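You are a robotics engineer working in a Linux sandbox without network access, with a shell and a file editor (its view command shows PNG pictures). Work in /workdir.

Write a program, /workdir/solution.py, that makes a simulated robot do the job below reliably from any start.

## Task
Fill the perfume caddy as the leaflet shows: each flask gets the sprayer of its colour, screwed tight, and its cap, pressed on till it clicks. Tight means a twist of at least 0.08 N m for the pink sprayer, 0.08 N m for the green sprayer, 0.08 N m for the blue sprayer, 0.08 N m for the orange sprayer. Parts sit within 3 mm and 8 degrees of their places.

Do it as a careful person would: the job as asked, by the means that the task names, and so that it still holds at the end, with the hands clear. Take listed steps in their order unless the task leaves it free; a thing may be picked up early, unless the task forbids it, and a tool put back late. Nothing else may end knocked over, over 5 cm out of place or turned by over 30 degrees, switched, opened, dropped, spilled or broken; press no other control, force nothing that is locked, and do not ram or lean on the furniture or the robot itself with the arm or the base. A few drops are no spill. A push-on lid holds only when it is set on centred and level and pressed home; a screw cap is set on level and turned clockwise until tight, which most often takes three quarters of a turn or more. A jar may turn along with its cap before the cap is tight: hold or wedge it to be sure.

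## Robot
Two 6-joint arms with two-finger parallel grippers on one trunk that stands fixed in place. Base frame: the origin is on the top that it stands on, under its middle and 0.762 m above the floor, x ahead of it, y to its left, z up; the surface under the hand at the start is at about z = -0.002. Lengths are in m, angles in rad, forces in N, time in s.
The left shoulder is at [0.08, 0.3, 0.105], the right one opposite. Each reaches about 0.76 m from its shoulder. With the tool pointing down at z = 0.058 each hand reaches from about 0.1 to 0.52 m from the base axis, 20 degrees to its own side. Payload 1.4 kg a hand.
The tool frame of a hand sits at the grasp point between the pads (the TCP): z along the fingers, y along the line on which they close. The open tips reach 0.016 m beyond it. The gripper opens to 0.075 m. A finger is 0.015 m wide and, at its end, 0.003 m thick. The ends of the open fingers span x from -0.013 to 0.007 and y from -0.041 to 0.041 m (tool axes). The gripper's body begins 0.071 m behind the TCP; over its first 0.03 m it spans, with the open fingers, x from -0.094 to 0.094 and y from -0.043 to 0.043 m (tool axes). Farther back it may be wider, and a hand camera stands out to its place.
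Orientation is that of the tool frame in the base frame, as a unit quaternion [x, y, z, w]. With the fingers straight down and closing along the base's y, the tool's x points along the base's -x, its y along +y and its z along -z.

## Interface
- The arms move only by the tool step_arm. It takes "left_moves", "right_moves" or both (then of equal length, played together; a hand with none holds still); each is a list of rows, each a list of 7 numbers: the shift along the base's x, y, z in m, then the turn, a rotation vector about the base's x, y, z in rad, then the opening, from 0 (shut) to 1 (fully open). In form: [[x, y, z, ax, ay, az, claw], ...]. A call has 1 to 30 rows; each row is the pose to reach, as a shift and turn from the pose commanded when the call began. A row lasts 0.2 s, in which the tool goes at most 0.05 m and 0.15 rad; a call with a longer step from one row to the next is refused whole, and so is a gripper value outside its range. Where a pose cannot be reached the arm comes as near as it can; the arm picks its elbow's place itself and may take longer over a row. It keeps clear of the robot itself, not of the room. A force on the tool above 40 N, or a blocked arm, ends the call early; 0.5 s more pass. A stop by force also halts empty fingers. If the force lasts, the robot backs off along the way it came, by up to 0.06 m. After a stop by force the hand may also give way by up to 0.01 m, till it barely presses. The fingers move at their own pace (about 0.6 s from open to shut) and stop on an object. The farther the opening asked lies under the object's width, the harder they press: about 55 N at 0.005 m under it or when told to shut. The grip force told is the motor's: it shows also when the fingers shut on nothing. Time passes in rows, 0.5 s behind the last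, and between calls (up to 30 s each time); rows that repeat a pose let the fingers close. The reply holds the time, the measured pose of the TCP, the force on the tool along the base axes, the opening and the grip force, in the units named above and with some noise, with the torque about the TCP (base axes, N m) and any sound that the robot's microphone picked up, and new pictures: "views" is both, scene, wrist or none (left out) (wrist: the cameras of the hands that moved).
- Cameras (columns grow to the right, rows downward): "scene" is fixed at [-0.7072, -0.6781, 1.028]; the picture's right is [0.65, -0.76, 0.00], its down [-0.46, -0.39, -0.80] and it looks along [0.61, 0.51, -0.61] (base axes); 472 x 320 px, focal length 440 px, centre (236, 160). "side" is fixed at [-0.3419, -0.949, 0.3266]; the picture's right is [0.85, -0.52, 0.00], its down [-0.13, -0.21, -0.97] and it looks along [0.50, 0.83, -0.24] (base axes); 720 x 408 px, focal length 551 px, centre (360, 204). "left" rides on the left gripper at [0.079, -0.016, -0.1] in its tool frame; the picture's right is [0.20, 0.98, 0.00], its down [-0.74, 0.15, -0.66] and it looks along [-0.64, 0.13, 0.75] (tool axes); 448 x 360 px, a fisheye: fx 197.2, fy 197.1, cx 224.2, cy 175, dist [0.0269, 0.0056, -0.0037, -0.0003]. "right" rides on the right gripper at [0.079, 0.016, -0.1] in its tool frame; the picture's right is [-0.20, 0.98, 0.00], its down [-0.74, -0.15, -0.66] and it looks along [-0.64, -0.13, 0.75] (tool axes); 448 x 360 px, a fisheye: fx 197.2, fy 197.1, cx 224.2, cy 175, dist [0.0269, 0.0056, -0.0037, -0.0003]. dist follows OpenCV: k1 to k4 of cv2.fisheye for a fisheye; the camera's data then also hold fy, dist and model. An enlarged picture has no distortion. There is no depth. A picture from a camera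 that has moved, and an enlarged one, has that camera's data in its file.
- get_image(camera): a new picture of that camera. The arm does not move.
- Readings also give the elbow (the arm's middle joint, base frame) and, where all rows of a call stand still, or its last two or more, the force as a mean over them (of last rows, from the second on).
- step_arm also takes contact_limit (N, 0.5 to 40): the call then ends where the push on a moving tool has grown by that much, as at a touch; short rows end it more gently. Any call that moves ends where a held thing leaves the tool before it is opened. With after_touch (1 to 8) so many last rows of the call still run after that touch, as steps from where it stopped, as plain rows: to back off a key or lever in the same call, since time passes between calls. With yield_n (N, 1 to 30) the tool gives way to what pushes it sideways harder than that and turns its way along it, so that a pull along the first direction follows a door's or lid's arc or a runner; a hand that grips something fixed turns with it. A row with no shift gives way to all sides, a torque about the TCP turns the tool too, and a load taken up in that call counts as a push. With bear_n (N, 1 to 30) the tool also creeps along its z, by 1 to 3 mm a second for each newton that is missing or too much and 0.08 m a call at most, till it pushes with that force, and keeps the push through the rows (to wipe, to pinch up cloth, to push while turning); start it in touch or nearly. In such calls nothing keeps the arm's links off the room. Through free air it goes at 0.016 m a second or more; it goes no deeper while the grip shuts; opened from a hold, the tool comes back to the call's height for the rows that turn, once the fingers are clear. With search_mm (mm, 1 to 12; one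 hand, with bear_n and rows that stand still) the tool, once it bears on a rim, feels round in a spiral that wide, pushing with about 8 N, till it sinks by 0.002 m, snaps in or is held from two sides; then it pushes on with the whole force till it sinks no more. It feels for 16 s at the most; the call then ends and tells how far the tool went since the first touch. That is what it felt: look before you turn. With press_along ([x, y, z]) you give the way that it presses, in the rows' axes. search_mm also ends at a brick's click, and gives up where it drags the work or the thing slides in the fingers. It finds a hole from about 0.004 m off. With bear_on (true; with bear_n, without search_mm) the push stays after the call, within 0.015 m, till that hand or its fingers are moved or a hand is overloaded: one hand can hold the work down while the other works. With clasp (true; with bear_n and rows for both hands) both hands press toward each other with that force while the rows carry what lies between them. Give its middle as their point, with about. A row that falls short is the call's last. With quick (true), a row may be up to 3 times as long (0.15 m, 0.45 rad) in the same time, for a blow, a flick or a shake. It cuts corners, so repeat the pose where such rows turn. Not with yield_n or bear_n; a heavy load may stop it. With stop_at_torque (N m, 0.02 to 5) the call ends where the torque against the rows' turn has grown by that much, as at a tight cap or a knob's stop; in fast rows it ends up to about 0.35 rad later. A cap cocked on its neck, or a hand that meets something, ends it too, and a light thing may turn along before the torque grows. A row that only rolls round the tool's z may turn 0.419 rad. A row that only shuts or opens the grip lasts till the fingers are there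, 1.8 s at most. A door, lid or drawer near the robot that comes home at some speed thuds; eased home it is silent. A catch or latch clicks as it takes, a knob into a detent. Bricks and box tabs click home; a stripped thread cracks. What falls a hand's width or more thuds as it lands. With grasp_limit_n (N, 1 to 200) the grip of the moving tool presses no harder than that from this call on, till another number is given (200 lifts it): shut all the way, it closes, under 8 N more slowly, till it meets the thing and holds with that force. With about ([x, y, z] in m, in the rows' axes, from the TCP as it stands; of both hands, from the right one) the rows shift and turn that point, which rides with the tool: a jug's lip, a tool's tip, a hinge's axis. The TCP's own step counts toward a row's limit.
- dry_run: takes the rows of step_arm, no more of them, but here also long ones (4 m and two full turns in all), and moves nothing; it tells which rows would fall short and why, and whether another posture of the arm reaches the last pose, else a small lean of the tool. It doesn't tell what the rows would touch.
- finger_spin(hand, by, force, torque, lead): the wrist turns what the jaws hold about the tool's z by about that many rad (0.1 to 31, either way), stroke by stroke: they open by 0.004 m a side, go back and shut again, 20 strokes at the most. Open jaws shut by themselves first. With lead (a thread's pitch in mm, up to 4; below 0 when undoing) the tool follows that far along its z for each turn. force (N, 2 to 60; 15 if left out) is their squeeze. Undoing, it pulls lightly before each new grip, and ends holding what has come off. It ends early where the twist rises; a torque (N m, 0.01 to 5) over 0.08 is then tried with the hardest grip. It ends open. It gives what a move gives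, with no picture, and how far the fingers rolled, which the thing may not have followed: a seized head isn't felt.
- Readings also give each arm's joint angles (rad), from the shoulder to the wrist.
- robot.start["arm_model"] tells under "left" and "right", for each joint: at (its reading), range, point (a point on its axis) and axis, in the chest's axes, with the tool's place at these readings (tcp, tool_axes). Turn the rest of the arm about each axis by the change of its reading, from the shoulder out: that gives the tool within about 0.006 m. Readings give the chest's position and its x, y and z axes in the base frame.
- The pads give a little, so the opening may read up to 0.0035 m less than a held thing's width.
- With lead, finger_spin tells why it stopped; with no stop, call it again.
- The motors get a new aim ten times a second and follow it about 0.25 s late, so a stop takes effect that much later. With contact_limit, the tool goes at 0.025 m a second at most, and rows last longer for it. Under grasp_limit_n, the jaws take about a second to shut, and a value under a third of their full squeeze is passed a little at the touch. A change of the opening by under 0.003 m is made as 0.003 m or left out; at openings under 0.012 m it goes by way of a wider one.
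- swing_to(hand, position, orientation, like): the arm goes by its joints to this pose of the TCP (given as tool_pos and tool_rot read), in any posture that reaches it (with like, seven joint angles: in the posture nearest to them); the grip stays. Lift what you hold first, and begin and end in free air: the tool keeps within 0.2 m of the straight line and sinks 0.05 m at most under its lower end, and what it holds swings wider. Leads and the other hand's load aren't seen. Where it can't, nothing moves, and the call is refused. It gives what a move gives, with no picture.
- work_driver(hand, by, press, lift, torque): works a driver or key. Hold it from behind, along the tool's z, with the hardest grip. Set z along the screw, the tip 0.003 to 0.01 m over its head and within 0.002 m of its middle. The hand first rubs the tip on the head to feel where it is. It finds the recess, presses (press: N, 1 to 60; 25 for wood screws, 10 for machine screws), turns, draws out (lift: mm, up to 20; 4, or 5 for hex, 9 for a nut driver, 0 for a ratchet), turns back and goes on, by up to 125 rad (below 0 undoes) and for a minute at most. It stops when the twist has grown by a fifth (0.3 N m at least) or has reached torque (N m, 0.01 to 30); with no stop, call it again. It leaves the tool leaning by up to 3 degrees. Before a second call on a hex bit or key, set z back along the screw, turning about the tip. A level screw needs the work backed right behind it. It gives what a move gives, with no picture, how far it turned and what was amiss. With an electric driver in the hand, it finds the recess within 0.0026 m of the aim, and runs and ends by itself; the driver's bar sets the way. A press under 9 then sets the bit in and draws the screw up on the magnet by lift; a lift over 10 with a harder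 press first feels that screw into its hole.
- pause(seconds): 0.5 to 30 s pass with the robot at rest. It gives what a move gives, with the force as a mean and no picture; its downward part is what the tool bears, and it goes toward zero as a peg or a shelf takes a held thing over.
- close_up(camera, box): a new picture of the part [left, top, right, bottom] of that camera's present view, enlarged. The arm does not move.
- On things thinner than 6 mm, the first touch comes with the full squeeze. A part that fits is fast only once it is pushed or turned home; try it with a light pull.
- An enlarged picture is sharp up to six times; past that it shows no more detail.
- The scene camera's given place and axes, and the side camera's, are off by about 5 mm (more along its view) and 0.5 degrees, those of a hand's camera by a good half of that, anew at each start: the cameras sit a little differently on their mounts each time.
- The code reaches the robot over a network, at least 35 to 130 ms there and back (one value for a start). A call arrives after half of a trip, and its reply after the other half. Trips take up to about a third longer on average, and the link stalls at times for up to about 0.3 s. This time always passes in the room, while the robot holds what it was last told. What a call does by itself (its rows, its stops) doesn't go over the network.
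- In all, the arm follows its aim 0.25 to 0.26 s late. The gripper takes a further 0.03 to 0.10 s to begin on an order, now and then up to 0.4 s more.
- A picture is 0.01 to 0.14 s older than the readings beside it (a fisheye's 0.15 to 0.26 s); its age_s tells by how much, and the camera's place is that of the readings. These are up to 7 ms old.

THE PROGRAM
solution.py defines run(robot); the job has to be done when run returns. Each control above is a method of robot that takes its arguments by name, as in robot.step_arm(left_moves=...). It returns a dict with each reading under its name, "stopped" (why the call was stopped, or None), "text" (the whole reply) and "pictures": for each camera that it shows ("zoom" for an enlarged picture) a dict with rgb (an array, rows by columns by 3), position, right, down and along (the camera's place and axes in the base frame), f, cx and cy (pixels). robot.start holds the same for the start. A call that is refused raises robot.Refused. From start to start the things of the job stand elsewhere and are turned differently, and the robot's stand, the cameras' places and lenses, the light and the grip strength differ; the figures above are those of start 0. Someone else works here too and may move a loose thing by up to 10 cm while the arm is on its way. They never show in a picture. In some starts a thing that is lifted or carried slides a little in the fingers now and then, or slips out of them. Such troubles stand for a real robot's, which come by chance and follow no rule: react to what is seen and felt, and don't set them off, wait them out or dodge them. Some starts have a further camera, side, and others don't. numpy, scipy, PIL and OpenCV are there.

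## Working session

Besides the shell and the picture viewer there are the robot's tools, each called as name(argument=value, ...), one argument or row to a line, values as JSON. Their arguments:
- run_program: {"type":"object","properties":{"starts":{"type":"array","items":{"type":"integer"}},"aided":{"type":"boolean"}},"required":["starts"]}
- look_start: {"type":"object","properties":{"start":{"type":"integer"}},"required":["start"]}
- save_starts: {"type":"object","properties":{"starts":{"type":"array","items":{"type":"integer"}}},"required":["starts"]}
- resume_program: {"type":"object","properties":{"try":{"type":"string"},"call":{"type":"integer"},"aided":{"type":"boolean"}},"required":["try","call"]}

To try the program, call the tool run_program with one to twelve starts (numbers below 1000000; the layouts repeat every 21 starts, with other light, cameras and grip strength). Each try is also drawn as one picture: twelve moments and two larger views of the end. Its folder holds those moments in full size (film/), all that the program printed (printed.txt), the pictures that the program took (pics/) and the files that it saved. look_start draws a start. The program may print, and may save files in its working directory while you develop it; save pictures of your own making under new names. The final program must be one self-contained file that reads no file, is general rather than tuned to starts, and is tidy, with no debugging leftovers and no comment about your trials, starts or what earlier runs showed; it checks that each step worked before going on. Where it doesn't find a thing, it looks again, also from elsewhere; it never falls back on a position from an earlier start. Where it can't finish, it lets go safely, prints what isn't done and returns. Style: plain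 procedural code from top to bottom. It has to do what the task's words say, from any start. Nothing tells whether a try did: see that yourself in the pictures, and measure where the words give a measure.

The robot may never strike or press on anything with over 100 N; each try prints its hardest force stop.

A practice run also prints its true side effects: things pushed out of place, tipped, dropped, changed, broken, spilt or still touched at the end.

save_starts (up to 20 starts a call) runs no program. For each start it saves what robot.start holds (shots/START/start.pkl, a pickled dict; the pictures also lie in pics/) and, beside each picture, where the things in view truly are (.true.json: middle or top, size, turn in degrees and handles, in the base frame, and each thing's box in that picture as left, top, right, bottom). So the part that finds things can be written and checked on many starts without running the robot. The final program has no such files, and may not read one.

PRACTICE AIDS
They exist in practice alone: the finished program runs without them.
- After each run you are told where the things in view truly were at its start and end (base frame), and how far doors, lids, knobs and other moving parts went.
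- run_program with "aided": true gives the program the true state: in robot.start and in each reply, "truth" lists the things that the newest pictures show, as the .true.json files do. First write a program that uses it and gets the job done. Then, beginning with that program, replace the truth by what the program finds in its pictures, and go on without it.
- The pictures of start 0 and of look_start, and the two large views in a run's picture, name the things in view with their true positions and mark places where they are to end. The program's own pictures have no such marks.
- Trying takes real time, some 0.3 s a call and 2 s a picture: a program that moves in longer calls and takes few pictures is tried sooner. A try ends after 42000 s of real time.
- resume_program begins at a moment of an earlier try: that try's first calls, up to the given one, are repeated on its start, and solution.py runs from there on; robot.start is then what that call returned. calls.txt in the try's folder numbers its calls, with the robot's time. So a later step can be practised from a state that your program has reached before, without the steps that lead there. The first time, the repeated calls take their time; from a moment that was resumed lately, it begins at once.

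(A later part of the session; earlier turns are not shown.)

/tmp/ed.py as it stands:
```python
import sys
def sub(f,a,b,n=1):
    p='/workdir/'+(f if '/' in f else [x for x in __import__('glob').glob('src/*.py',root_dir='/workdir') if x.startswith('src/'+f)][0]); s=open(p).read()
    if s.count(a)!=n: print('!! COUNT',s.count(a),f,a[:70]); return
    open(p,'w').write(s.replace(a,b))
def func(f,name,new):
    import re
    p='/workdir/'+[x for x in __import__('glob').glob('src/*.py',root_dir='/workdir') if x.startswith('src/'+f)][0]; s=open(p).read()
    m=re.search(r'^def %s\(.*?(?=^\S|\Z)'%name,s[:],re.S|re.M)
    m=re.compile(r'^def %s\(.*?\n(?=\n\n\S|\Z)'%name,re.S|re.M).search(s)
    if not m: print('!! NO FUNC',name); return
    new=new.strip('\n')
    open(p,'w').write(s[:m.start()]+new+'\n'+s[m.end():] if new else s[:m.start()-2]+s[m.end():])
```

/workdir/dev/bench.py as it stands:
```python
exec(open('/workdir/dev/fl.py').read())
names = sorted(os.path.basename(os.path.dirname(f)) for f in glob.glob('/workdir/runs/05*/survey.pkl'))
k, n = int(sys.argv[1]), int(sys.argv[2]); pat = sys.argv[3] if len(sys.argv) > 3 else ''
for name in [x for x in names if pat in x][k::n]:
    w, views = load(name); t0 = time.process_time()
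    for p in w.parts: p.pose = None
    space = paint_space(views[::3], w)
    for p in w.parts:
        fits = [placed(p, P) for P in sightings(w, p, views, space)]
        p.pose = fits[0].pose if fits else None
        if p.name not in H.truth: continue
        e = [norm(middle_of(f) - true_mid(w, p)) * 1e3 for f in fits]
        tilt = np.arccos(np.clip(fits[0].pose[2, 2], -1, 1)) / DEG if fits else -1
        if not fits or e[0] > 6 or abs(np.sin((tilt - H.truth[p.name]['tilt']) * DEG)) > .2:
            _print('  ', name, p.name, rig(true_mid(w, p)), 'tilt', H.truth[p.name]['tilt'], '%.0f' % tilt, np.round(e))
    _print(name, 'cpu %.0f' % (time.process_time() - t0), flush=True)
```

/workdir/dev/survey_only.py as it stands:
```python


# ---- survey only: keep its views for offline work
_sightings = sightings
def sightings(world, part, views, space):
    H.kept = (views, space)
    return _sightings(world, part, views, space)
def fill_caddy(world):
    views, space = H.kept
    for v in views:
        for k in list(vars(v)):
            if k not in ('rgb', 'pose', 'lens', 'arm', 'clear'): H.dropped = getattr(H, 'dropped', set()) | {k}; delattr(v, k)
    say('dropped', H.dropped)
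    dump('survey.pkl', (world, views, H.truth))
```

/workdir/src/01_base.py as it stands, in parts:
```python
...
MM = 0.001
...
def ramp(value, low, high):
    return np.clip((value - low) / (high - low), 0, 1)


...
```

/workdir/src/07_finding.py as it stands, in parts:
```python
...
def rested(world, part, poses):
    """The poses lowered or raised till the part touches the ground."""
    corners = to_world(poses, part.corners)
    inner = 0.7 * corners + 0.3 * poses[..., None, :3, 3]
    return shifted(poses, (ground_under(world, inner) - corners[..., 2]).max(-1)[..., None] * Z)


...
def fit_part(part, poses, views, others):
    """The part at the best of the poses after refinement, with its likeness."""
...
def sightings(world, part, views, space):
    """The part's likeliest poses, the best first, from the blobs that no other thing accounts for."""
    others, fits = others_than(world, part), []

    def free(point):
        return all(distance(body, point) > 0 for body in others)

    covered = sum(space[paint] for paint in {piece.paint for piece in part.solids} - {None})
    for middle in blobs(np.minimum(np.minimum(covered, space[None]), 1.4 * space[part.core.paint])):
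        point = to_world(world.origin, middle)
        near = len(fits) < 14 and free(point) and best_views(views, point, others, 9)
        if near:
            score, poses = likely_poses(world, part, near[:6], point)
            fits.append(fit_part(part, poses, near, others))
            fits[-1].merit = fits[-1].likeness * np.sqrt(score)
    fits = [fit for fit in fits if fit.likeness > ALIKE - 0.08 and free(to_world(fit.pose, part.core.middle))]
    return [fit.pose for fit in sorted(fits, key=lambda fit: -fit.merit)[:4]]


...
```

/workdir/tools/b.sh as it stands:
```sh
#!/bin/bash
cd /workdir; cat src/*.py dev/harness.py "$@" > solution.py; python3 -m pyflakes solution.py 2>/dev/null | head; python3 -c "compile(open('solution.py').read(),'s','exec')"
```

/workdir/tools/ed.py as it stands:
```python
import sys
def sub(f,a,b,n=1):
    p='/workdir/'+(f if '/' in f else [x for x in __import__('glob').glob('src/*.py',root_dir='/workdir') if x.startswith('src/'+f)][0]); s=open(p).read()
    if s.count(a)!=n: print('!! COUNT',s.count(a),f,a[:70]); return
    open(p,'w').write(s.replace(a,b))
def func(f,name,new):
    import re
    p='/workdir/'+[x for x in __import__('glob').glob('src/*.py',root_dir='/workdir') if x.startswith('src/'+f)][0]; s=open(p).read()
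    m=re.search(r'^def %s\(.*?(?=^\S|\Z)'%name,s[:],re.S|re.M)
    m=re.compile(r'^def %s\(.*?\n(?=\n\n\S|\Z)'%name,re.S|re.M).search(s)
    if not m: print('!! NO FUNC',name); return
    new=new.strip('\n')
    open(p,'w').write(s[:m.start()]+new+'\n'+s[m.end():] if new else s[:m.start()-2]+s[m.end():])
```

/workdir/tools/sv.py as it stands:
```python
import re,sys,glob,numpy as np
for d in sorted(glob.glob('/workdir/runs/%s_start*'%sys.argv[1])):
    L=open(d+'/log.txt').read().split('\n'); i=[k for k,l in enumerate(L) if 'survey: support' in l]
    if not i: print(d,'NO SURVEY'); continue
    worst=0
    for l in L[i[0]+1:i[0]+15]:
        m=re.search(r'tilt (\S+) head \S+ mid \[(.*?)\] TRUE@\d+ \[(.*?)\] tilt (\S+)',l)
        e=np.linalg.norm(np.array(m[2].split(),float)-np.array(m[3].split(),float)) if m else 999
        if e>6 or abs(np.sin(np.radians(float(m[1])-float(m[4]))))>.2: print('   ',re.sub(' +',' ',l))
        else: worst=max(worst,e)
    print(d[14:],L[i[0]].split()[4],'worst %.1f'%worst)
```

```bash
cd /workdir && grep -n "def ramp" -A4 src/01_base.py && python3 - <<'E'
exec(open('/workdir/tools/ed.py').read())
sub('07','''            fits.append(fit_part(part, poses, near, others))
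            fits[-1].merit = fits[-1].likeness * np.sqrt(score)
''','''            fit = fit_part(part, poses, near, others)
            off_ground = abs(rested(world, part, fit.pose) - fit.pose)[2, 3]
            fit.merit = fit.likeness * np.sqrt(score) * np.interp(off_ground / MM, (4, 12), (1, 0.7))
            fits.append(fit)
''')
E
export OMP_NUM_THREADS=1 OPENBLAS_NUM_THREADS=1; python3 dev/bench.py 0 2 > /tmp/b0 & python3 dev/bench.py 1 2 > /tmp/b1; wait; cat /tmp/b0 /tmp/b1 | tr '\n' ';'; tools/b.sh dev/survey_only.py
```

```text
95:def ramp(value, low, high):
96-    return np.clip((value - low) / (high - low), 0, 1)
97-
98-
99-def grid(*axes):
050_start124 cpu 40;050_start133 cpu 38;050_start141 cpu 37;051_start210 cpu 38;051_start213 cpu 36;051_start218 cpu 39;051_start221 cpu 38;050_start131 cpu 39;050_start135 cpu 38;050_start145 cpu 39;051_start211 cpu 39;051_start214 cpu 38;051_start220 cpu 38;051_start222 cpu 38;
```

```bash
cd /workdir && python3 - <<'E'
exec(open('/workdir/tools/ed.py').read())
sub('07','np.interp(off_ground / MM, (4, 12), (1, 0.7))','(1 - 0.3 * ramp(off_ground, 4 * MM, 12 * MM))')
E
tools/b.sh dev/survey_only.py; awk 'length>120' src/*.py | wc -l
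```

```text
0
```

run_program(
  starts=[223,224,226,228,230,237,246,243],
  aided=true,
)

```text
start 223: the program ran to its end; ended at 115 s after 134 calls; force stops 0; side effects: none; picture: runs/052_start223/film.png
truly, at the start (base frame, m): pink scent flask middle [0.221, 0.204, 0.036], turned 23.0 degrees; green scent flask middle [0.287, 0.176, 0.036], turned 67.0 degrees; blue scent flask middle [0.187, -0.387, 0.036], turned -79.0 degrees; orange scent flask middle [0.329, -0.375, 0.036], turned -106.0 degrees; little funnel middle [0.348, -0.234, 0.02], turned -73.0 degrees; dropper middle [0.412, -0.268, 0.023], turned 34.0 degrees; pink sprayer middle [0.361, 0.239, 0.013], turned -78.0 degrees; pink flask cap middle [0.378, 0.322, 0.016], turned 94.0 degrees; green sprayer middle [0.224, 0.152, 0.013], turned -132.0 degrees; green flask cap middle [0.251, 0.287, 0.016], turned -16.0 degrees; blue sprayer middle [0.409, -0.193, 0.013], turned -175.0 degrees; blue flask cap middle [0.385, -0.391, 0.016], turned -35.0 degrees; orange sprayer middle [0.402, -0.059, 0.013], turned -170.0 degrees; orange flask cap middle [0.28, -0.456, 0.016], turned -159.0 degrees; nail polish cap middle [0.492, 0.317, 0.041], turned -85.0 degrees; nail polish cap middle [0.481, 0.237, 0.041], turned -94.0 degrees
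truly, at the end (base frame, m): pink scent flask middle [0.221, 0.204, 0.036], turned 23.0 degrees; green scent flask middle [0.287, 0.176, 0.036], turned 67.0 degrees; blue scent flask middle [0.187, -0.387, 0.036], turned -79.0 degrees; orange scent flask middle [0.329, -0.375, 0.036], turned -106.0 degrees; little funnel middle [0.348, -0.234, 0.02], turned -73.0 degrees; dropper middle [0.412, -0.268, 0.023], turned 34.0 degrees; pink sprayer middle [0.361, 0.239, 0.013], turned -78.0 degrees; pink flask cap middle [0.378, 0.322, 0.016], turned 94.0 degrees; green sprayer middle [0.224, 0.152, 0.013], turned -132.0 degrees; green flask cap middle [0.251, 0.287, 0.016], turned -16.0 degrees; blue sprayer middle [0.409, -0.193, 0.013], turned -175.0 degrees; blue flask cap middle [0.385, -0.391, 0.016], turned -35.0 degrees; orange sprayer middle [0.402, -0.059, 0.013], turned -170.0 degrees; orange flask cap middle [0.28, -0.456, 0.016], turned -159.0 degrees; face wash tube cap middle [0.203, -0.521, 0.028], turned 87.0 degrees; face wash tube middle [0.284, -0.526, 0.013], turned 87.0 degrees
setbacks 0 unfinished ['pink flask', 'green flask', 'blue flask', 'orange flask', 'pink sprayer', 'green sprayer', 'blue sprayer', 'orange sprayer', 'pink cap', 'green cap', 'blue cap', 'orange cap', 'funnel', 'dropper'] MB 269 cpu 54

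start 224: the program ran to its end; ended at 117 s after 134 calls; force stops 0; side effects: none; picture: runs/052_start224/film.png
truly, at the start (base frame, m): pink scent flask middle [0.27, 0.298, 0.032], turned -119.0 degrees; green scent flask middle [0.283, 0.145, 0.032], turned -80.0 degrees; blue scent flask middle [0.364, -0.417, 0.032], turned -168.0 degrees; orange scent flask middle [0.25, -0.358, 0.032], turned 117.0 degrees; little funnel middle [0.404, -0.175, 0.016], turned 53.0 degrees; dropper middle [0.367, -0.233, 0.025], turned -14.0 degrees; pink sprayer middle [0.217, 0.151, 0.008], turned -10.0 degrees; pink flask cap middle [0.456, 0.26, 0.004], turned 85.0 degrees; green sprayer middle [0.27, 0.253, 0.009], turned 59.0 degrees; green flask cap middle [0.32, 0.325, 0.012], turned -98.0 degrees; blue sprayer middle [0.356, -0.042, 0.009], turned 2.0 degrees; blue flask cap middle [0.455, -0.416, 0.004], turned -99.0 degrees; orange sprayer middle [0.401, -0.079, 0.009], turned 109.0 degrees; orange flask cap middle [0.446, -0.275, 0.009], turned 98.0 degrees; nail polish cap middle [0.497, 0.255, 0.037], turned -93.0 degrees; nail polish cap middle [0.507, 0.335, 0.037], turned -84.0 degrees
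truly, at the end (base frame, m): pink scent flask middle [0.27, 0.298, 0.032], turned -119.0 degrees; green scent flask middle [0.283, 0.145, 0.032], turned -80.0 degrees; blue scent flask middle [0.364, -0.417, 0.032], turned -168.0 degrees; orange scent flask middle [0.25, -0.358, 0.032], turned 117.0 degrees; little funnel middle [0.404, -0.175, 0.016], turned 53.0 degrees; dropper middle [0.367, -0.233, 0.025], turned -14.0 degrees; pink sprayer middle [0.217, 0.151, 0.008], turned -10.0 degrees; pink flask cap middle [0.456, 0.26, 0.004], turned 85.0 degrees; green sprayer middle [0.27, 0.253, 0.009], turned 59.0 degrees; green flask cap middle [0.32, 0.325, 0.012], turned -98.0 degrees; blue sprayer middle [0.356, -0.042, 0.009], turned 2.0 degrees; blue flask cap middle [0.455, -0.416, 0.004], turned -99.0 degrees; orange sprayer middle [0.401, -0.079, 0.009], turned 109.0 degrees; orange flask cap middle [0.446, -0.275, 0.009], turned 98.0 degrees; face wash tube cap middle [0.236, -0.509, 0.024], turned 88.0 degrees; face wash tube middle [0.318, -0.512, 0.008], turned 88.0 degrees
setbacks 0 unfinished ['pink flask', 'green flask', 'blue flask', 'orange flask', 'pink sprayer', 'green sprayer', 'blue sprayer', 'orange sprayer', 'pink cap', 'green cap', 'blue cap', 'orange cap', 'funnel', 'dropper'] MB 269 cpu 53

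start 226: the program ran to its end; ended at 110 s after 134 calls; force stops 0; side effects: none; picture: runs/052_start226/film.png
truly, at the start (base frame, m): pink scent flask middle [0.291, 0.232, 0.032], turned 75.0 degrees; green scent flask middle [0.228, 0.299, 0.032], turned 30.0 degrees; blue scent flask middle [0.224, -0.426, 0.032], turned -159.0 degrees; orange scent flask middle [0.293, -0.386, 0.032], turned 177.0 degrees; little funnel middle [0.454, -0.237, 0.014], turned -80.0 degrees; dropper middle [0.357, -0.355, 0.025], turned -12.0 degrees; pink sprayer middle [0.233, 0.207, 0.009], turned -130.0 degrees; pink flask cap middle [0.239, 0.164, 0.012], turned -178.0 degrees; green sprayer middle [0.44, 0.305, 0.009], turned -64.0 degrees; green flask cap middle [0.423, 0.175, 0.012], turned -169.0 degrees; blue sprayer middle [0.375, -0.115, 0.009], turned -173.0 degrees; blue flask cap middle [0.412, -0.393, 0.012], turned 62.0 degrees; orange sprayer middle [0.433, -0.128, 0.009], turned -11.0 degrees; orange flask cap middle [0.339, -0.443, 0.012], turned 19.0 degrees; nail polish cap middle [0.506, 0.244, 0.037], turned -93.0 degrees; nail polish cap middle [0.515, 0.324, 0.037], turned -84.0 degrees
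truly, at the end (base frame, m): pink scent flask middle [0.291, 0.232, 0.032], turned 75.0 degrees; green scent flask middle [0.228, 0.299, 0.032], turned 30.0 degrees; blue scent flask middle [0.224, -0.426, 0.032], turned -159.0 degrees; orange scent flask middle [0.293, -0.386, 0.032], turned 177.0 degrees; little funnel middle [0.454, -0.237, 0.014], turned -80.0 degrees; dropper middle [0.357, -0.355, 0.025], turned -12.0 degrees; pink sprayer middle [0.233, 0.207, 0.009], turned -130.0 degrees; pink flask cap middle [0.239, 0.164, 0.012], turned -178.0 degrees; green sprayer middle [0.44, 0.305, 0.009], turned -64.0 degrees; green flask cap middle [0.423, 0.175, 0.012], turned -169.0 degrees; blue sprayer middle [0.375, -0.115, 0.009], turned -173.0 degrees; blue flask cap middle [0.412, -0.393, 0.012], turned 62.0 degrees; orange sprayer middle [0.433, -0.128, 0.009], turned -11.0 degrees; orange flask cap middle [0.339, -0.443, 0.012], turned 19.0 degrees; face wash tube cap middle [0.249, -0.522, 0.024], turned 88.0 degrees; face wash tube middle [0.331, -0.525, 0.009], turned 88.0 degrees
setbacks 0 unfinished ['pink flask', 'green flask', 'blue flask', 'orange flask', 'pink sprayer', 'green sprayer', 'blue sprayer', 'orange sprayer', 'pink cap', 'green cap', 'blue cap', 'orange cap', 'funnel', 'dropper'] MB 271 cpu 52

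start 228: the program ran to its end; ended at 107 s after 134 calls; force stops 0; side effects: none; picture: runs/052_start228/film.png
truly, at the start (base frame, m): pink scent flask middle [0.238, 0.115, 0.033], turned -102.0 degrees; green scent flask middle [0.322, 0.129, 0.033], turned 2.0 degrees; blue scent flask middle [0.294, -0.47, 0.033], turned -95.0 degrees; orange scent flask middle [0.32, -0.411, 0.033], turned -63.0 degrees; little funnel middle [0.393, -0.232, 0.017], turned -95.0 degrees; dropper middle [0.217, -0.357, 0.026], turned -11.0 degrees; pink sprayer middle [0.515, 0.298, 0.004], turned -165.0 degrees; pink flask cap middle [0.282, 0.268, 0.013], turned 157.0 degrees; green sprayer middle [0.386, 0.298, 0.01], turned 65.0 degrees; green flask cap middle [0.366, 0.238, 0.013], turned -77.0 degrees; blue sprayer middle [0.431, -0.186, 0.004], turned 79.0 degrees; blue flask cap middle [0.241, -0.458, 0.013], turned -44.0 degrees; orange sprayer middle [0.426, -0.284, 0.01], turned -25.0 degrees; orange flask cap middle [0.425, -0.472, 0.01], turned -123.0 degrees; perfume caddy middle [0.291, -0.186, 0.017], turned -95.0 degrees; nail polish cap middle [0.547, 0.278, 0.038], turned -89.0 degrees
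truly, at the end (base frame, m): pink scent flask middle [0.238, 0.115, 0.033], turned -102.0 degrees; green scent flask middle [0.322, 0.129, 0.033], turned 2.0 degrees; blue scent flask middle [0.294, -0.47, 0.033], turned -95.0 degrees; orange scent flask middle [0.32, -0.411, 0.033], turned -63.0 degrees; little funnel middle [0.393, -0.232, 0.017], turned -95.0 degrees; dropper middle [0.217, -0.357, 0.026], turned -11.0 degrees; pink sprayer middle [0.515, 0.298, 0.004], turned -165.0 degrees; pink flask cap middle [0.282, 0.268, 0.013], turned 157.0 degrees; green sprayer middle [0.386, 0.298, 0.01], turned 65.0 degrees; green flask cap middle [0.366, 0.238, 0.013], turned -77.0 degrees; blue sprayer middle [0.431, -0.186, 0.004], turned 79.0 degrees; blue flask cap middle [0.241, -0.458, 0.013], turned -44.0 degrees; orange sprayer middle [0.426, -0.284, 0.01], turned -25.0 degrees; orange flask cap middle [0.425, -0.472, 0.01], turned -123.0 degrees; face wash tube cap middle [0.209, -0.542, 0.025], turned 83.0 degrees; face wash tube middle [0.29, -0.552, 0.01], turned 83.0 degrees
setbacks 0 unfinished ['pink flask', 'green flask', 'blue flask', 'orange flask', 'pink sprayer', 'green sprayer', 'blue sprayer', 'orange sprayer', 'pink cap', 'green cap', 'blue cap', 'orange cap', 'funnel', 'dropper'] MB 272 cpu 55

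start 230: the program ran to its end; ended at 113 s after 134 calls; force stops 0; side effects: none; picture: runs/052_start230/film.png
truly, at the start (base frame, m): pink scent flask middle [0.305, 0.296, 0.033], turned 91.0 degrees; green scent flask middle [0.304, 0.18, 0.033], turned -84.0 degrees; blue scent flask middle [0.256, -0.371, 0.033], turned 151.0 degrees; orange scent flask middle [0.45, -0.372, 0.033], turned 13.0 degrees; little funnel middle [0.417, -0.179, 0.017], turned 9.0 degrees; dropper middle [0.301, -0.327, 0.025], turned 122.0 degrees; pink sprayer middle [0.271, 0.247, 0.009], turned -103.0 degrees; pink flask cap middle [0.245, 0.357, 0.012], turned 99.0 degrees; green sprayer middle [0.246, 0.17, 0.009], turned 108.0 degrees; green flask cap middle [0.365, 0.367, 0.012], turned 151.0 degrees; blue sprayer middle [0.452, -0.223, 0.009], turned -164.0 degrees; blue flask cap middle [0.358, -0.392, 0.012], turned -154.0 degrees; orange sprayer middle [0.403, -0.006, 0.041], turned -84.0 degrees; orange flask cap middle [0.427, -0.316, 0.012], turned -17.0 degrees; nail polish cap middle [0.477, 0.292, 0.038], turned -87.0 degrees; nail polish cap middle [0.479, 0.373, 0.038], turned -78.0 degrees
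truly, at the end (base frame, m): pink scent flask middle [0.305, 0.296, 0.033], turned 91.0 degrees; green scent flask middle [0.304, 0.18, 0.033], turned -84.0 degrees; blue scent flask middle [0.256, -0.371, 0.033], turned 151.0 degrees; orange scent flask middle [0.45, -0.372, 0.033], turned 13.0 degrees; little funnel middle [0.417, -0.179, 0.017], turned 9.0 degrees; dropper middle [0.301, -0.327, 0.025], turned 122.0 degrees; pink sprayer middle [0.271, 0.247, 0.009], turned -103.0 degrees; pink flask cap middle [0.245, 0.357, 0.012], turned 99.0 degrees; green sprayer middle [0.246, 0.17, 0.009], turned 108.0 degrees; green flask cap middle [0.365, 0.367, 0.012], turned 151.0 degrees; blue sprayer middle [0.452, -0.223, 0.009], turned -164.0 degrees; blue flask cap middle [0.358, -0.392, 0.012], turned -154.0 degrees; orange sprayer middle [0.403, -0.006, 0.041], turned -84.0 degrees; orange flask cap middle [0.427, -0.316, 0.012], turned -17.0 degrees; face wash tube cap middle [0.291, -0.493, 0.025], turned 94.0 degrees; checked cloth middle [0.265, 0.502, -0.004], its own corners [[0.174, 0.38, -0.004], [0.379, 0.402, -0.004], [0.352, 0.615, -0.002], [0.145, 0.589, -0.005]], 98% lying open
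setbacks 0 unfinished ['pink flask', 'green flask', 'blue flask', 'orange flask', 'pink sprayer', 'green sprayer', 'blue sprayer', 'orange sprayer', 'pink cap', 'green cap', 'blue cap', 'orange cap', 'funnel', 'dropper'] MB 277 cpu 51

start 237: the program ran to its end; ended at 111 s after 134 calls; force stops 0; side effects: none; picture: runs/052_start237/film.png
truly, at the start (base frame, m): pink scent flask middle [0.377, 0.31, 0.03], turned 24.0 degrees; green scent flask middle [0.32, 0.169, 0.03], turned -123.0 degrees; blue scent flask middle [0.43, -0.375, 0.03], turned -144.0 degrees; orange scent flask middle [0.239, -0.379, 0.03], turned 5.0 degrees; little funnel middle [0.445, -0.308, 0.014], turned 111.0 degrees; dropper middle [0.238, -0.316, 0.023], turned -179.0 degrees; pink sprayer middle [0.317, 0.314, 0.007], turned -81.0 degrees; pink flask cap middle [0.284, 0.24, 0.01], turned 36.0 degrees; green sprayer middle [0.231, 0.165, 0.007], turned 24.0 degrees; green flask cap middle [0.441, 0.307, 0.01], turned 177.0 degrees; blue sprayer middle [0.42, -0.04, 0.039], turned 175.0 degrees; blue flask cap middle [0.288, -0.36, 0.01], turned -171.0 degrees; orange sprayer middle [0.385, -0.066, 0.007], turned -17.0 degrees; orange flask cap middle [0.337, -0.402, 0.01], turned 142.0 degrees; nail polish cap middle [0.513, 0.253, 0.035], turned -93.0 degrees; nail polish bottle middle [0.513, 0.253, 0.013], turned -93.0 degrees
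truly, at the end (base frame, m): pink scent flask middle [0.377, 0.31, 0.03], turned 24.0 degrees; green scent flask middle [0.32, 0.169, 0.03], turned -123.0 degrees; blue scent flask middle [0.43, -0.375, 0.03], turned -144.0 degrees; orange scent flask middle [0.239, -0.379, 0.03], turned 5.0 degrees; little funnel middle [0.445, -0.308, 0.014], turned 111.0 degrees; dropper middle [0.238, -0.316, 0.023], turned -179.0 degrees; pink sprayer middle [0.317, 0.314, 0.007], turned -81.0 degrees; pink flask cap middle [0.284, 0.24, 0.01], turned 36.0 degrees; green sprayer middle [0.231, 0.165, 0.007], turned 24.0 degrees; green flask cap middle [0.441, 0.307, 0.01], turned 177.0 degrees; blue sprayer middle [0.42, -0.04, 0.039], turned 175.0 degrees; blue flask cap middle [0.288, -0.36, 0.01], turned -171.0 degrees; orange sprayer middle [0.385, -0.066, 0.007], turned -17.0 degrees; orange flask cap middle [0.337, -0.402, 0.01], turned 142.0 degrees; face wash tube cap middle [0.258, -0.513, 0.022], turned 88.0 degrees; checked cloth middle [0.32, 0.48, -0.006], its own corners [[0.219, 0.367, -0.006], [0.425, 0.371, -0.006], [0.417, 0.585, -0.004], [0.209, 0.578, -0.007]], 98% lying open
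setbacks 0 unfinished ['pink flask', 'green flask', 'blue flask', 'orange flask', 'pink sprayer', 'green sprayer', 'blue sprayer', 'orange sprayer', 'pink cap', 'green cap', 'blue cap', 'orange cap', 'funnel', 'dropper'] MB 269 cpu 53

start 246: the program ran to its end; ended at 106 s after 134 calls; force stops 0; side effects: none; picture: runs/052_start246/film.png
truly, at the start (base frame, m): pink scent flask middle [0.227, 0.157, 0.037], turned -34.0 degrees; green scent flask middle [0.295, 0.3, 0.037], turned 153.0 degrees; blue scent flask middle [0.29, -0.371, 0.037], turned -175.0 degrees; orange scent flask middle [0.518, -0.356, 0.011], turned 122.0 degrees; little funnel middle [0.443, -0.208, 0.021], turned -29.0 degrees; dropper middle [0.41, -0.074, 0.03], turned 60.0 degrees; pink sprayer middle [0.354, 0.266, 0.014], turned 8.0 degrees; pink flask cap middle [0.356, 0.314, 0.017], turned 50.0 degrees; green sprayer middle [0.311, 0.152, 0.014], turned -129.0 degrees; green flask cap middle [0.235, 0.292, 0.017], turned -13.0 degrees; blue sprayer middle [0.491, -0.308, 0.008], turned 8.0 degrees; blue flask cap middle [0.403, -0.34, 0.017], turned 1.0 degrees; orange sprayer middle [0.386, -0.12, 0.014], turned -175.0 degrees; orange flask cap middle [0.411, -0.437, 0.017], turned 48.0 degrees; nail polish cap middle [0.494, 0.267, 0.042], turned -90.0 degrees; nail polish cap middle [0.499, 0.348, 0.042], turned -81.0 degrees
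truly, at the end (base frame, m): pink scent flask middle [0.227, 0.157, 0.037], turned -34.0 degrees; green scent flask middle [0.295, 0.3, 0.037], turned 153.0 degrees; blue scent flask middle [0.29, -0.371, 0.037], turned -175.0 degrees; orange scent flask middle [0.518, -0.356, 0.011], turned 122.0 degrees; little funnel middle [0.443, -0.208, 0.021], turned -29.0 degrees; dropper middle [0.41, -0.074, 0.03], turned 60.0 degrees; pink sprayer middle [0.354, 0.266, 0.014], turned 8.0 degrees; pink flask cap middle [0.356, 0.314, 0.017], turned 50.0 degrees; green sprayer middle [0.311, 0.152, 0.014], turned -129.0 degrees; green flask cap middle [0.235, 0.292, 0.017], turned -13.0 degrees; blue sprayer middle [0.491, -0.308, 0.008], turned 8.0 degrees; blue flask cap middle [0.403, -0.34, 0.017], turned 1.0 degrees; orange sprayer middle [0.386, -0.12, 0.014], turned -175.0 degrees; orange flask cap middle [0.411, -0.437, 0.017], turned 48.0 degrees; face wash tube cap middle [0.279, -0.511, 0.029], turned 91.0 degrees; checked cloth middle [0.29, 0.484, 0.001], its own corners [[0.195, 0.366, 0.001], [0.4, 0.381, 0.001], [0.382, 0.594, 0.003], [0.174, 0.576, 0.0]], 98% lying open
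setbacks 0 unfinished ['pink flask', 'green flask', 'blue flask', 'orange flask', 'pink sprayer', 'green sprayer', 'blue sprayer', 'orange sprayer', 'pink cap', 'green cap', 'blue cap', 'orange cap', 'funnel', 'dropper'] MB 270 cpu 50

start 243: the program ran to its end; ended at 117 s after 134 calls; force stops 0; side effects: none; picture: runs/052_start243/film.png
truly, at the start (base frame, m): pink scent flask middle [0.253, 0.171, 0.035], turned -95.0 degrees; green scent flask middle [0.348, 0.102, 0.035], turned -68.0 degrees; blue scent flask middle [0.223, -0.375, 0.035], turned 14.0 degrees; orange scent flask middle [0.284, -0.438, 0.035], turned -113.0 degrees; little funnel middle [0.379, -0.241, 0.019], turned 19.0 degrees; dropper middle [0.404, -0.342, 0.028], turned -34.0 degrees; pink sprayer middle [0.433, 0.09, 0.018], turned 92.0 degrees; pink flask cap middle [0.264, 0.319, 0.015], turned -141.0 degrees; green sprayer middle [0.49, 0.326, 0.006], turned -164.0 degrees; green flask cap middle [0.317, 0.269, 0.015], turned -40.0 degrees; blue sprayer middle [0.334, -0.338, 0.011], turned -170.0 degrees; blue flask cap middle [0.423, -0.396, 0.007], turned -89.0 degrees; orange sprayer middle [0.205, -0.112, 0.011], turned 177.0 degrees; orange flask cap middle [0.189, -0.444, 0.015], turned 72.0 degrees; nail polish cap middle [0.533, 0.29, 0.04], turned -89.0 degrees; nail polish cap middle [0.516, 0.211, 0.04], turned -98.0 degrees
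truly, at the end (base frame, m): pink scent flask middle [0.253, 0.171, 0.035], turned -95.0 degrees; green scent flask middle [0.348, 0.102, 0.035], turned -68.0 degrees; blue scent flask middle [0.223, -0.375, 0.035], turned 14.0 degrees; orange scent flask middle [0.284, -0.438, 0.035], turned -113.0 degrees; little funnel middle [0.379, -0.241, 0.019], turned 19.0 degrees; dropper middle [0.404, -0.342, 0.028], turned -34.0 degrees; pink sprayer middle [0.433, 0.09, 0.018], turned 92.0 degrees; pink flask cap middle [0.264, 0.319, 0.015], turned -141.0 degrees; green sprayer middle [0.49, 0.326, 0.006], turned -164.0 degrees; green flask cap middle [0.317, 0.269, 0.015], turned -40.0 degrees; blue sprayer middle [0.334, -0.338, 0.011], turned -170.0 degrees; blue flask cap middle [0.423, -0.396, 0.007], turned -89.0 degrees; orange sprayer middle [0.205, -0.112, 0.011], turned 177.0 degrees; orange flask cap middle [0.189, -0.444, 0.015], turned 72.0 degrees; face wash tube cap middle [0.19, -0.527, 0.027], turned 83.0 degrees; face wash tube middle [0.27, -0.537, 0.011], turned 83.0 degrees
setbacks 0 unfinished ['pink flask', 'green flask', 'blue flask', 'orange flask', 'pink sprayer', 'green sprayer', 'blue sprayer', 'orange sprayer', 'pink cap', 'green cap', 'blue cap', 'orange cap', 'funnel', 'dropper'] MB 274 cpu 53
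```

```bash
cd /workdir && python3 tools/sv.py 052
```

```text
052_start223 0.71 worst 1.4
     134 116.9 pink flask [-445.4 -18.9 6. ] tilt 0.4 head 151 mid [-445.4 -18.9 6. ] TRUE@134 [-445.7 -25.1 5.5] tilt 0 yaw -119.0
     134 116.9 pink cap [-407.2 167.2 -21.9] tilt 89.9 head 85 mid [-407.1 167.4 -21.9] TRUE@134 [-410.2 161.4 -22.5] tilt 90 yaw 85.0
     134 116.9 green cap [-472.6 31.3 -14.6] tilt 1.1 head -55 mid [-472.6 31.3 -14.4] TRUE@134 [-473.4 24.5 -14.5] tilt 0 yaw -98.0
052_start224 0.71 worst 5.3
052_start226 0.68 worst 3.2
052_start228 0.70 worst 1.4
052_start230 0.70 worst 3.8
052_start237 0.72 worst 3.1
     134 116.8 blue cap [210.6 170.6 -22.6] tilt 17.8 head -99 mid [210.6 170.6 -22.5] TRUE@134 [210.8 167.1 -22.5] tilt 90 yaw -89.0
052_start243 0.71 worst 1.8
052_start246 0.73 worst 4.9
```

```bash
cd /workdir && cat src/*.py > solution.py && python3 -c "exec(open('solution.py').read())" && cp -r src bak/src_053 && cp solution.py bak/solution_053.py; grep -c "HARNESS" solution.py
```

```text
0
```

run_program(
  starts=[271,261,264,266,253,270],
)

```text
start 271: the program ran to its end; ended at 2218 s after 1422 calls; force stops 0; side effects: none; picture: runs/053_start271/film.png
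truly, at the start (base frame, m): pink scent flask middle [0.224, 0.154, 0.034], turned -117.0 degrees; green scent flask middle [0.28, 0.14, 0.034], turned 132.0 degrees; blue scent flask middle [0.318, -0.44, 0.034], turned -44.0 degrees; orange scent flask middle [0.446, -0.417, 0.008], turned 69.0 degrees; little funnel middle [0.406, -0.185, 0.018], turned 99.0 degrees; dropper middle [0.349, -0.18, 0.027], turned -178.0 degrees; pink sprayer middle [0.456, 0.28, 0.011], turned -28.0 degrees; pink flask cap middle [0.235, 0.298, 0.014], turned -119.0 degrees; green sprayer middle [0.255, 0.221, 0.011], turned 78.0 degrees; green flask cap middle [0.362, 0.3, 0.014], turned 169.0 degrees; blue sprayer middle [0.424, -0.085, 0.011], turned -49.0 degrees; blue flask cap middle [0.393, -0.479, 0.014], turned 46.0 degrees; orange sprayer middle [0.349, -0.118, 0.011], turned -44.0 degrees; orange flask cap middle [0.218, -0.444, 0.014], turned 1.0 degrees; nail polish cap middle [0.526, 0.293, 0.039], turned -88.0 degrees; nail polish cap middle [0.51, 0.214, 0.039], turned -97.0 degrees
truly, at the end (base frame, m): pink scent flask middle [0.254, -0.052, 0.04], turned 176.0 degrees; green scent flask middle [0.252, -0.112, 0.04], turned 86.0 degrees; blue scent flask middle [0.251, -0.172, 0.04], turned 86.0 degrees; orange scent flask middle [0.249, -0.232, 0.04], turned 175.0 degrees; little funnel middle [0.227, -0.289, 0.046], turned -94.0 degrees; dropper middle [0.274, -0.29, 0.034], turned 145.0 degrees; pink sprayer middle [0.254, -0.052, 0.057], turned 139.0 degrees; pink flask cap middle [0.254, -0.052, 0.094], turned -19.0 degrees; green sprayer middle [0.252, -0.112, 0.057], turned -109.0 degrees; green flask cap middle [0.252, -0.112, 0.094], turned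 76.0 degrees; blue sprayer middle [0.251, -0.172, 0.057], turned -78.0 degrees; blue flask cap middle [0.251, -0.172, 0.094], turned 145.0 degrees; orange sprayer middle [0.249, -0.232, 0.057], turned 138.0 degrees; orange flask cap middle [0.249, -0.232, 0.094], turned 149.0 degrees; face wash tube cap middle [0.192, -0.528, 0.026], turned 84.0 degrees; face wash tube middle [0.273, -0.537, 0.011], turned 84.0 degrees
truly, parts that move: upper vanity chest drawer slides from 0 (shut) to 150 (open) mm: 0 at the start, 0 to 0 on the way, 0 at the end
The pink sprayer is tight at 0.18 N m.
The green sprayer is tight at 0.26 N m.
The blue sprayer is tight at 0.21 N m.
The orange sprayer is tight at 0.18 N m.
Setback: the pink sprayer is no longer where it was.
The caddy is filled.

start 261: the program ran to its end; ended at 1893 s after 1246 calls; force stops 0; side effects: none; picture: runs/053_start261/film.png
truly, at the start (base frame, m): pink scent flask middle [0.291, 0.328, 0.033], turned -9.0 degrees; green scent flask middle [0.229, 0.21, 0.033], turned 29.0 degrees; blue scent flask middle [0.34, -0.403, 0.033], turned 63.0 degrees; orange scent flask middle [0.516, -0.416, 0.007], turned 70.0 degrees; little funnel middle [0.411, -0.15, 0.017], turned 93.0 degrees; dropper middle [0.384, -0.294, 0.026], turned -117.0 degrees; pink sprayer middle [0.258, 0.259, 0.009], turned -103.0 degrees; pink flask cap middle [0.363, 0.281, 0.013], turned 75.0 degrees; green sprayer middle [0.232, 0.301, 0.009], turned 121.0 degrees; green flask cap middle [0.305, 0.258, 0.013], turned -147.0 degrees; blue sprayer middle [0.46, -0.331, 0.009], turned -107.0 degrees; blue flask cap middle [0.285, -0.4, 0.013], turned 131.0 degrees; orange sprayer middle [0.412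, -0.041, 0.041], turned -89.0 degrees; orange flask cap middle [0.411, -0.393, 0.013], turned -113.0 degrees; nail polish cap middle [0.511, 0.25, 0.038], turned -92.0 degrees; nail polish cap middle [0.521, 0.33, 0.038], turned -83.0 degrees
truly, at the end (base frame, m): pink scent flask middle [0.307, -0.038, 0.039], turned -92.0 degrees; green scent flask middle [0.307, -0.098, 0.039], turned -92.0 degrees; blue scent flask middle [0.308, -0.158, 0.039], turned 178.0 degrees; orange scent flask middle [0.309, -0.218, 0.039], turned 87.0 degrees; little funnel middle [0.288, -0.276, 0.045], turned 105.0 degrees; dropper middle [0.335, -0.275, 0.033], turned 19.0 degrees; pink sprayer middle [0.307, -0.038, 0.055], turned 178.0 degrees; pink flask cap middle [0.307, -0.038, 0.093], turned -49.0 degrees; green sprayer middle [0.307, -0.098, 0.055], turned -93.0 degrees; green flask cap middle [0.307, -0.098, 0.093], turned 133.0 degrees; blue sprayer middle [0.308, -0.158, 0.055], turned -110.0 degrees; blue flask cap middle [0.308, -0.158, 0.093], turned 122.0 degrees; orange sprayer middle [0.309, -0.218, 0.055], turned -165.0 degrees; orange flask cap middle [0.309, -0.218, 0.093], turned -13.0 degrees; face wash tube cap middle [0.259, -0.518, 0.025], turned 89.0 degrees; checked cloth middle [0.318, 0.477, -0.004], its own corners [[0.217, 0.363, -0.003], [0.423, 0.368, -0.003], [0.415, 0.581, -0.001], [0.207, 0.574, -0.004]], 98% lying open
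truly, parts that move: upper vanity chest drawer slides from 0 (shut) to 150 (open) mm: 0 at the start, 0 to 0 on the way, 0 at the end
The pink sprayer is tight at 0.23 N m.
The green sprayer is tight at 0.17 N m.
The blue sprayer is tight at 0.19 N m.
The orange sprayer is tight at 0.22 N m.
The caddy is filled.

start 264: the program ran to its end; ended at 1943 s after 1307 calls; force stops 0; side effects: none; picture: runs/053_start264/film.png
truly, at the start (base frame, m): pink scent flask middle [0.253, 0.171, 0.04], turned -95.0 degrees; green scent flask middle [0.348, 0.102, 0.04], turned -68.0 degrees; blue scent flask middle [0.223, -0.375, 0.04], turned 14.0 degrees; orange scent flask middle [0.284, -0.438, 0.04], turned -113.0 degrees; little funnel middle [0.379, -0.241, 0.024], turned 19.0 degrees; dropper middle [0.404, -0.342, 0.032], turned -34.0 degrees; pink sprayer middle [0.433, 0.09, 0.023], turned 92.0 degrees; pink flask cap middle [0.264, 0.319, 0.019], turned -141.0 degrees; green sprayer middle [0.49, 0.326, 0.01], turned -164.0 degrees; green flask cap middle [0.317, 0.269, 0.019], turned -40.0 degrees; blue sprayer middle [0.334, -0.338, 0.016], turned -170.0 degrees; blue flask cap middle [0.423, -0.396, 0.011], turned -89.0 degrees; orange sprayer middle [0.205, -0.112, 0.016], turned 177.0 degrees; orange flask cap middle [0.189, -0.444, 0.019], turned 72.0 degrees; nail polish cap middle [0.533, 0.29, 0.045], turned -89.0 degrees; nail polish cap middle [0.516, 0.211, 0.045], turned -98.0 degrees
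truly, at the end (base frame, m): pink scent flask middle [0.285, -0.055, 0.046], turned 173.0 degrees; green scent flask middle [0.279, -0.115, 0.046], turned 172.0 degrees; blue scent flask middle [0.274, -0.174, 0.046], turned 82.0 degrees; orange scent flask middle [0.268, -0.234, 0.046], turned -8.0 degrees; little funnel middle [0.244, -0.289, 0.052], turned -119.0 degrees; dropper middle [0.289, -0.294, 0.039], turned -152.0 degrees; pink sprayer middle [0.285, -0.055, 0.062], turned -67.0 degrees; pink flask cap middle [0.285, -0.055, 0.1], turned 106.0 degrees; green sprayer middle [0.279, -0.115, 0.062], turned 10.0 degrees; green flask cap middle [0.279, -0.115, 0.1], turned 1.0 degrees; blue sprayer middle [0.274, -0.174, 0.062], turned -116.0 degrees; blue flask cap middle [0.274, -0.174, 0.1], turned -27.0 degrees; orange sprayer middle [0.268, -0.234, 0.062], turned -96.0 degrees; orange flask cap middle [0.268, -0.234, 0.1], turned -130.0 degrees; face wash tube cap middle [0.19, -0.527, 0.031], turned 83.0 degrees; face wash tube middle [0.27, -0.537, 0.016], turned 83.0 degrees
truly, parts that move: upper vanity chest drawer slides from 0 (shut) to 150 (open) mm: 0 at the start, 0 to 0 on the way, 0 at the end
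The pink sprayer is tight at 0.32 N m.
The green sprayer is tight at 0.18 N m.
The blue sprayer is tight at 0.34 N m.
The orange sprayer is tight at 0.28 N m.
The caddy is filled.

start 266: the program ran to its end; ended at 2107 s after 1441 calls; force stops 0; side effects: none; picture: runs/053_start266/film.png
truly, at the start (base frame, m): pink scent flask middle [0.27, 0.298, 0.034], turned -119.0 degrees; green scent flask middle [0.283, 0.145, 0.034], turned -80.0 degrees; blue scent flask middle [0.364, -0.417, 0.034], turned -168.0 degrees; orange scent flask middle [0.25, -0.358, 0.034], turned 117.0 degrees; little funnel middle [0.404, -0.175, 0.018], turned 53.0 degrees; dropper middle [0.367, -0.233, 0.026], turned -14.0 degrees; pink sprayer middle [0.217, 0.151, 0.01], turned -10.0 degrees; pink flask cap middle [0.456, 0.26, 0.006], turned 85.0 degrees; green sprayer middle [0.27, 0.253, 0.01], turned 59.0 degrees; green flask cap middle [0.32, 0.325, 0.014], turned -98.0 degrees; blue sprayer middle [0.356, -0.042, 0.01], turned 2.0 degrees; blue flask cap middle [0.455, -0.416, 0.006], turned -99.0 degrees; orange sprayer middle [0.401, -0.079, 0.01], turned 109.0 degrees; orange flask cap middle [0.446, -0.275, 0.011], turned 98.0 degrees; nail polish cap middle [0.497, 0.255, 0.039], turned -93.0 degrees; nail polish cap middle [0.507, 0.335, 0.039], turned -84.0 degrees
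truly, at the end (base frame, m): pink scent flask middle [0.289, -0.03, 0.04], turned 177.0 degrees; green scent flask middle [0.289, -0.09, 0.04], turned -92.0 degrees; blue scent flask middle [0.289, -0.151, 0.04], turned 177.0 degrees; orange scent flask middle [0.289, -0.211, 0.04], turned 177.0 degrees; little funnel middle [0.27, -0.268, 0.046], turned -97.0 degrees; dropper middle [0.315, -0.268, 0.033], turned 62.0 degrees; pink sprayer middle [0.289, -0.03, 0.056], turned -101.0 degrees; pink flask cap middle [0.289, -0.03, 0.094], turned 80.0 degrees; green sprayer middle [0.289, -0.09, 0.056], turned -102.0 degrees; green flask cap middle [0.289, -0.09, 0.094], turned -150.0 degrees; blue sprayer middle [0.289, -0.151, 0.056], turned -113.0 degrees; blue flask cap middle [0.289, -0.151, 0.094], turned -33.0 degrees; orange sprayer middle [0.289, -0.211, 0.056], turned 48.0 degrees; orange flask cap middle [0.289, -0.211, 0.094], turned 133.0 degrees; face wash tube cap middle [0.236, -0.509, 0.026], turned 88.0 degrees; face wash tube middle [0.318, -0.512, 0.01], turned 88.0 degrees
truly, parts that move: upper vanity chest drawer slides from 0 (shut) to 150 (open) mm: 0 at the start, 0 to 0 on the way, 0 at the end
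The pink sprayer is tight at 0.27 N m.
The green sprayer is tight at 0.23 N m.
The blue sprayer is tight at 0.31 N m.
Setback: the orange sprayer didn't come up with the hand.
The orange sprayer is tight at 0.28 N m.
The caddy is filled.

start 253: the program ran to its end; ended at 2259 s after 1449 calls; force stops 0; side effects: none; picture: runs/053_start253/film.png
truly, at the start (base frame, m): pink scent flask middle [0.249, 0.294, 0.032], turned 22.0 degrees; green scent flask middle [0.269, 0.123, 0.032], turned 149.0 degrees; blue scent flask middle [0.264, -0.464, 0.032], turned -96.0 degrees; orange scent flask middle [0.206, -0.429, 0.032], turned 162.0 degrees; little funnel middle [0.364, -0.361, 0.016], turned -98.0 degrees; dropper middle [0.422, -0.113, 0.024], turned 75.0 degrees; pink sprayer middle [0.408, 0.086, 0.008], turned -92.0 degrees; pink flask cap middle [0.461, 0.278, 0.011], turned 174.0 degrees; green sprayer middle [0.37, 0.277, 0.008], turned 3.0 degrees; green flask cap middle [0.351, 0.181, 0.011], turned 167.0 degrees; blue sprayer middle [0.404, -0.275, 0.002], turned 87.0 degrees; blue flask cap middle [0.287, -0.405, 0.011], turned -110.0 degrees; orange sprayer middle [0.419, -0.164, 0.008], turned -51.0 degrees; orange flask cap middle [0.352, -0.453, 0.011], turned 29.0 degrees; perfume caddy middle [0.27, -0.181, 0.015], turned -96.0 degrees; nail polish cap middle [0.54, 0.275, 0.037], turned -90.0 degrees
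truly, at the end (base frame, m): pink scent flask middle [0.283, -0.064, 0.038], turned -99.0 degrees; green scent flask middle [0.277, -0.124, 0.038], turned 81.0 degrees; blue scent flask middle [0.27, -0.184, 0.038], turned -9.0 degrees; orange scent flask middle [0.263, -0.243, 0.038], turned -99.0 degrees; little funnel middle [0.237, -0.298, 0.044], turned 139.0 degrees; dropper middle [0.282, -0.302, 0.031], turned 125.0 degrees; pink sprayer middle [0.283, -0.064, 0.054], turned 14.0 degrees; pink flask cap middle [0.283, -0.064, 0.092], turned 122.0 degrees; green sprayer middle [0.277, -0.124, 0.054], turned -113.0 degrees; green flask cap middle [0.277, -0.124, 0.092], turned 9.0 degrees; blue sprayer middle [0.27, -0.184, 0.054], turned -109.0 degrees; blue flask cap middle [0.27, -0.184, 0.092], turned 47.0 degrees; orange sprayer middle [0.263, -0.243, 0.054], turned 33.0 degrees; orange flask cap middle [0.263, -0.243, 0.092], turned 63.0 degrees; face wash tube cap middle [0.179, -0.538, 0.023], turned 84.0 degrees; face wash tube middle [0.26, -0.547, 0.008], turned 84.0 degrees
truly, parts that move: upper vanity chest drawer slides from 0 (shut) to 150 (open) mm: 0 at the start, 0 to 0 on the way, 0 at the end; lower vanity chest drawer slides from 0 (shut) to 150 (open) mm: 0 at the start, 0 to 0 on the way, 0 at the end
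The pink sprayer is tight at 0.36 N m.
The green sprayer is tight at 0.18 N m.
The blue sprayer is tight at 0.17 N m.
Setback: the fingers didn't close on the orange sprayer as planned.
The orange sprayer is tight at 0.16 N m.
The caddy is filled.

start 270: the program ran to its end; ended at 2047 s after 1348 calls; force stops 0; side effects: none; picture: runs/053_start270/film.png
truly, at the start (base frame, m): pink scent flask middle [0.238, 0.115, 0.033], turned -102.0 degrees; green scent flask middle [0.322, 0.129, 0.033], turned 2.0 degrees; blue scent flask middle [0.294, -0.47, 0.033], turned -95.0 degrees; orange scent flask middle [0.32, -0.411, 0.033], turned -63.0 degrees; little funnel middle [0.393, -0.232, 0.017], turned -95.0 degrees; dropper middle [0.217, -0.357, 0.026], turned -11.0 degrees; pink sprayer middle [0.515, 0.298, 0.004], turned -165.0 degrees; pink flask cap middle [0.282, 0.268, 0.013], turned 157.0 degrees; green sprayer middle [0.386, 0.298, 0.01], turned 65.0 degrees; green flask cap middle [0.366, 0.238, 0.013], turned -77.0 degrees; blue sprayer middle [0.431, -0.186, 0.004], turned 79.0 degrees; blue flask cap middle [0.241, -0.458, 0.013], turned -44.0 degrees; orange sprayer middle [0.426, -0.284, 0.01], turned -25.0 degrees; orange flask cap middle [0.425, -0.472, 0.01], turned -123.0 degrees; perfume caddy middle [0.291, -0.186, 0.017], turned -95.0 degrees; nail polish cap middle [0.547, 0.278, 0.038], turned -89.0 degrees
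truly, at the end (base frame, m): pink scent flask middle [0.3, -0.069, 0.039], turned -96.0 degrees; green scent flask middle [0.296, -0.129, 0.039], turned -6.0 degrees; blue scent flask middle [0.291, -0.189, 0.039], turned -8.0 degrees; orange scent flask middle [0.286, -0.248, 0.039], turned 83.0 degrees; little funnel middle [0.26, -0.304, 0.045], turned -78.0 degrees; dropper middle [0.307, -0.308, 0.033], turned 76.0 degrees; pink sprayer middle [0.3, -0.069, 0.055], turned -43.0 degrees; pink flask cap middle [0.3, -0.069, 0.093], turned 123.0 degrees; green sprayer middle [0.296, -0.129, 0.055], turned -106.0 degrees; green flask cap middle [0.296, -0.129, 0.093], turned -28.0 degrees; blue sprayer middle [0.291, -0.189, 0.055], turned 158.0 degrees; blue flask cap middle [0.291, -0.189, 0.093], turned -21.0 degrees; orange sprayer middle [0.286, -0.248, 0.055], turned -133.0 degrees; orange flask cap middle [0.286, -0.248, 0.093], turned -53.0 degrees; face wash tube cap middle [0.209, -0.542, 0.025], turned 83.0 degrees; face wash tube middle [0.29, -0.552, 0.009], turned 83.0 degrees
truly, parts that move: upper vanity chest drawer slides from 0 (shut) to 150 (open) mm: -0 at the start, -0 to -0 on the way, -0 at the end
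Setback: the hand didn't get to the pink sprayer.
The pink sprayer is tight at 0.32 N m.
The green sprayer is tight at 0.23 N m.
The blue sprayer is tight at 0.31 N m.
The orange sprayer is tight at 0.28 N m.
The caddy is filled.
```

```bash
cd /workdir; cmp solution.py bak/solution_053.py
```

```text
(no output)
```

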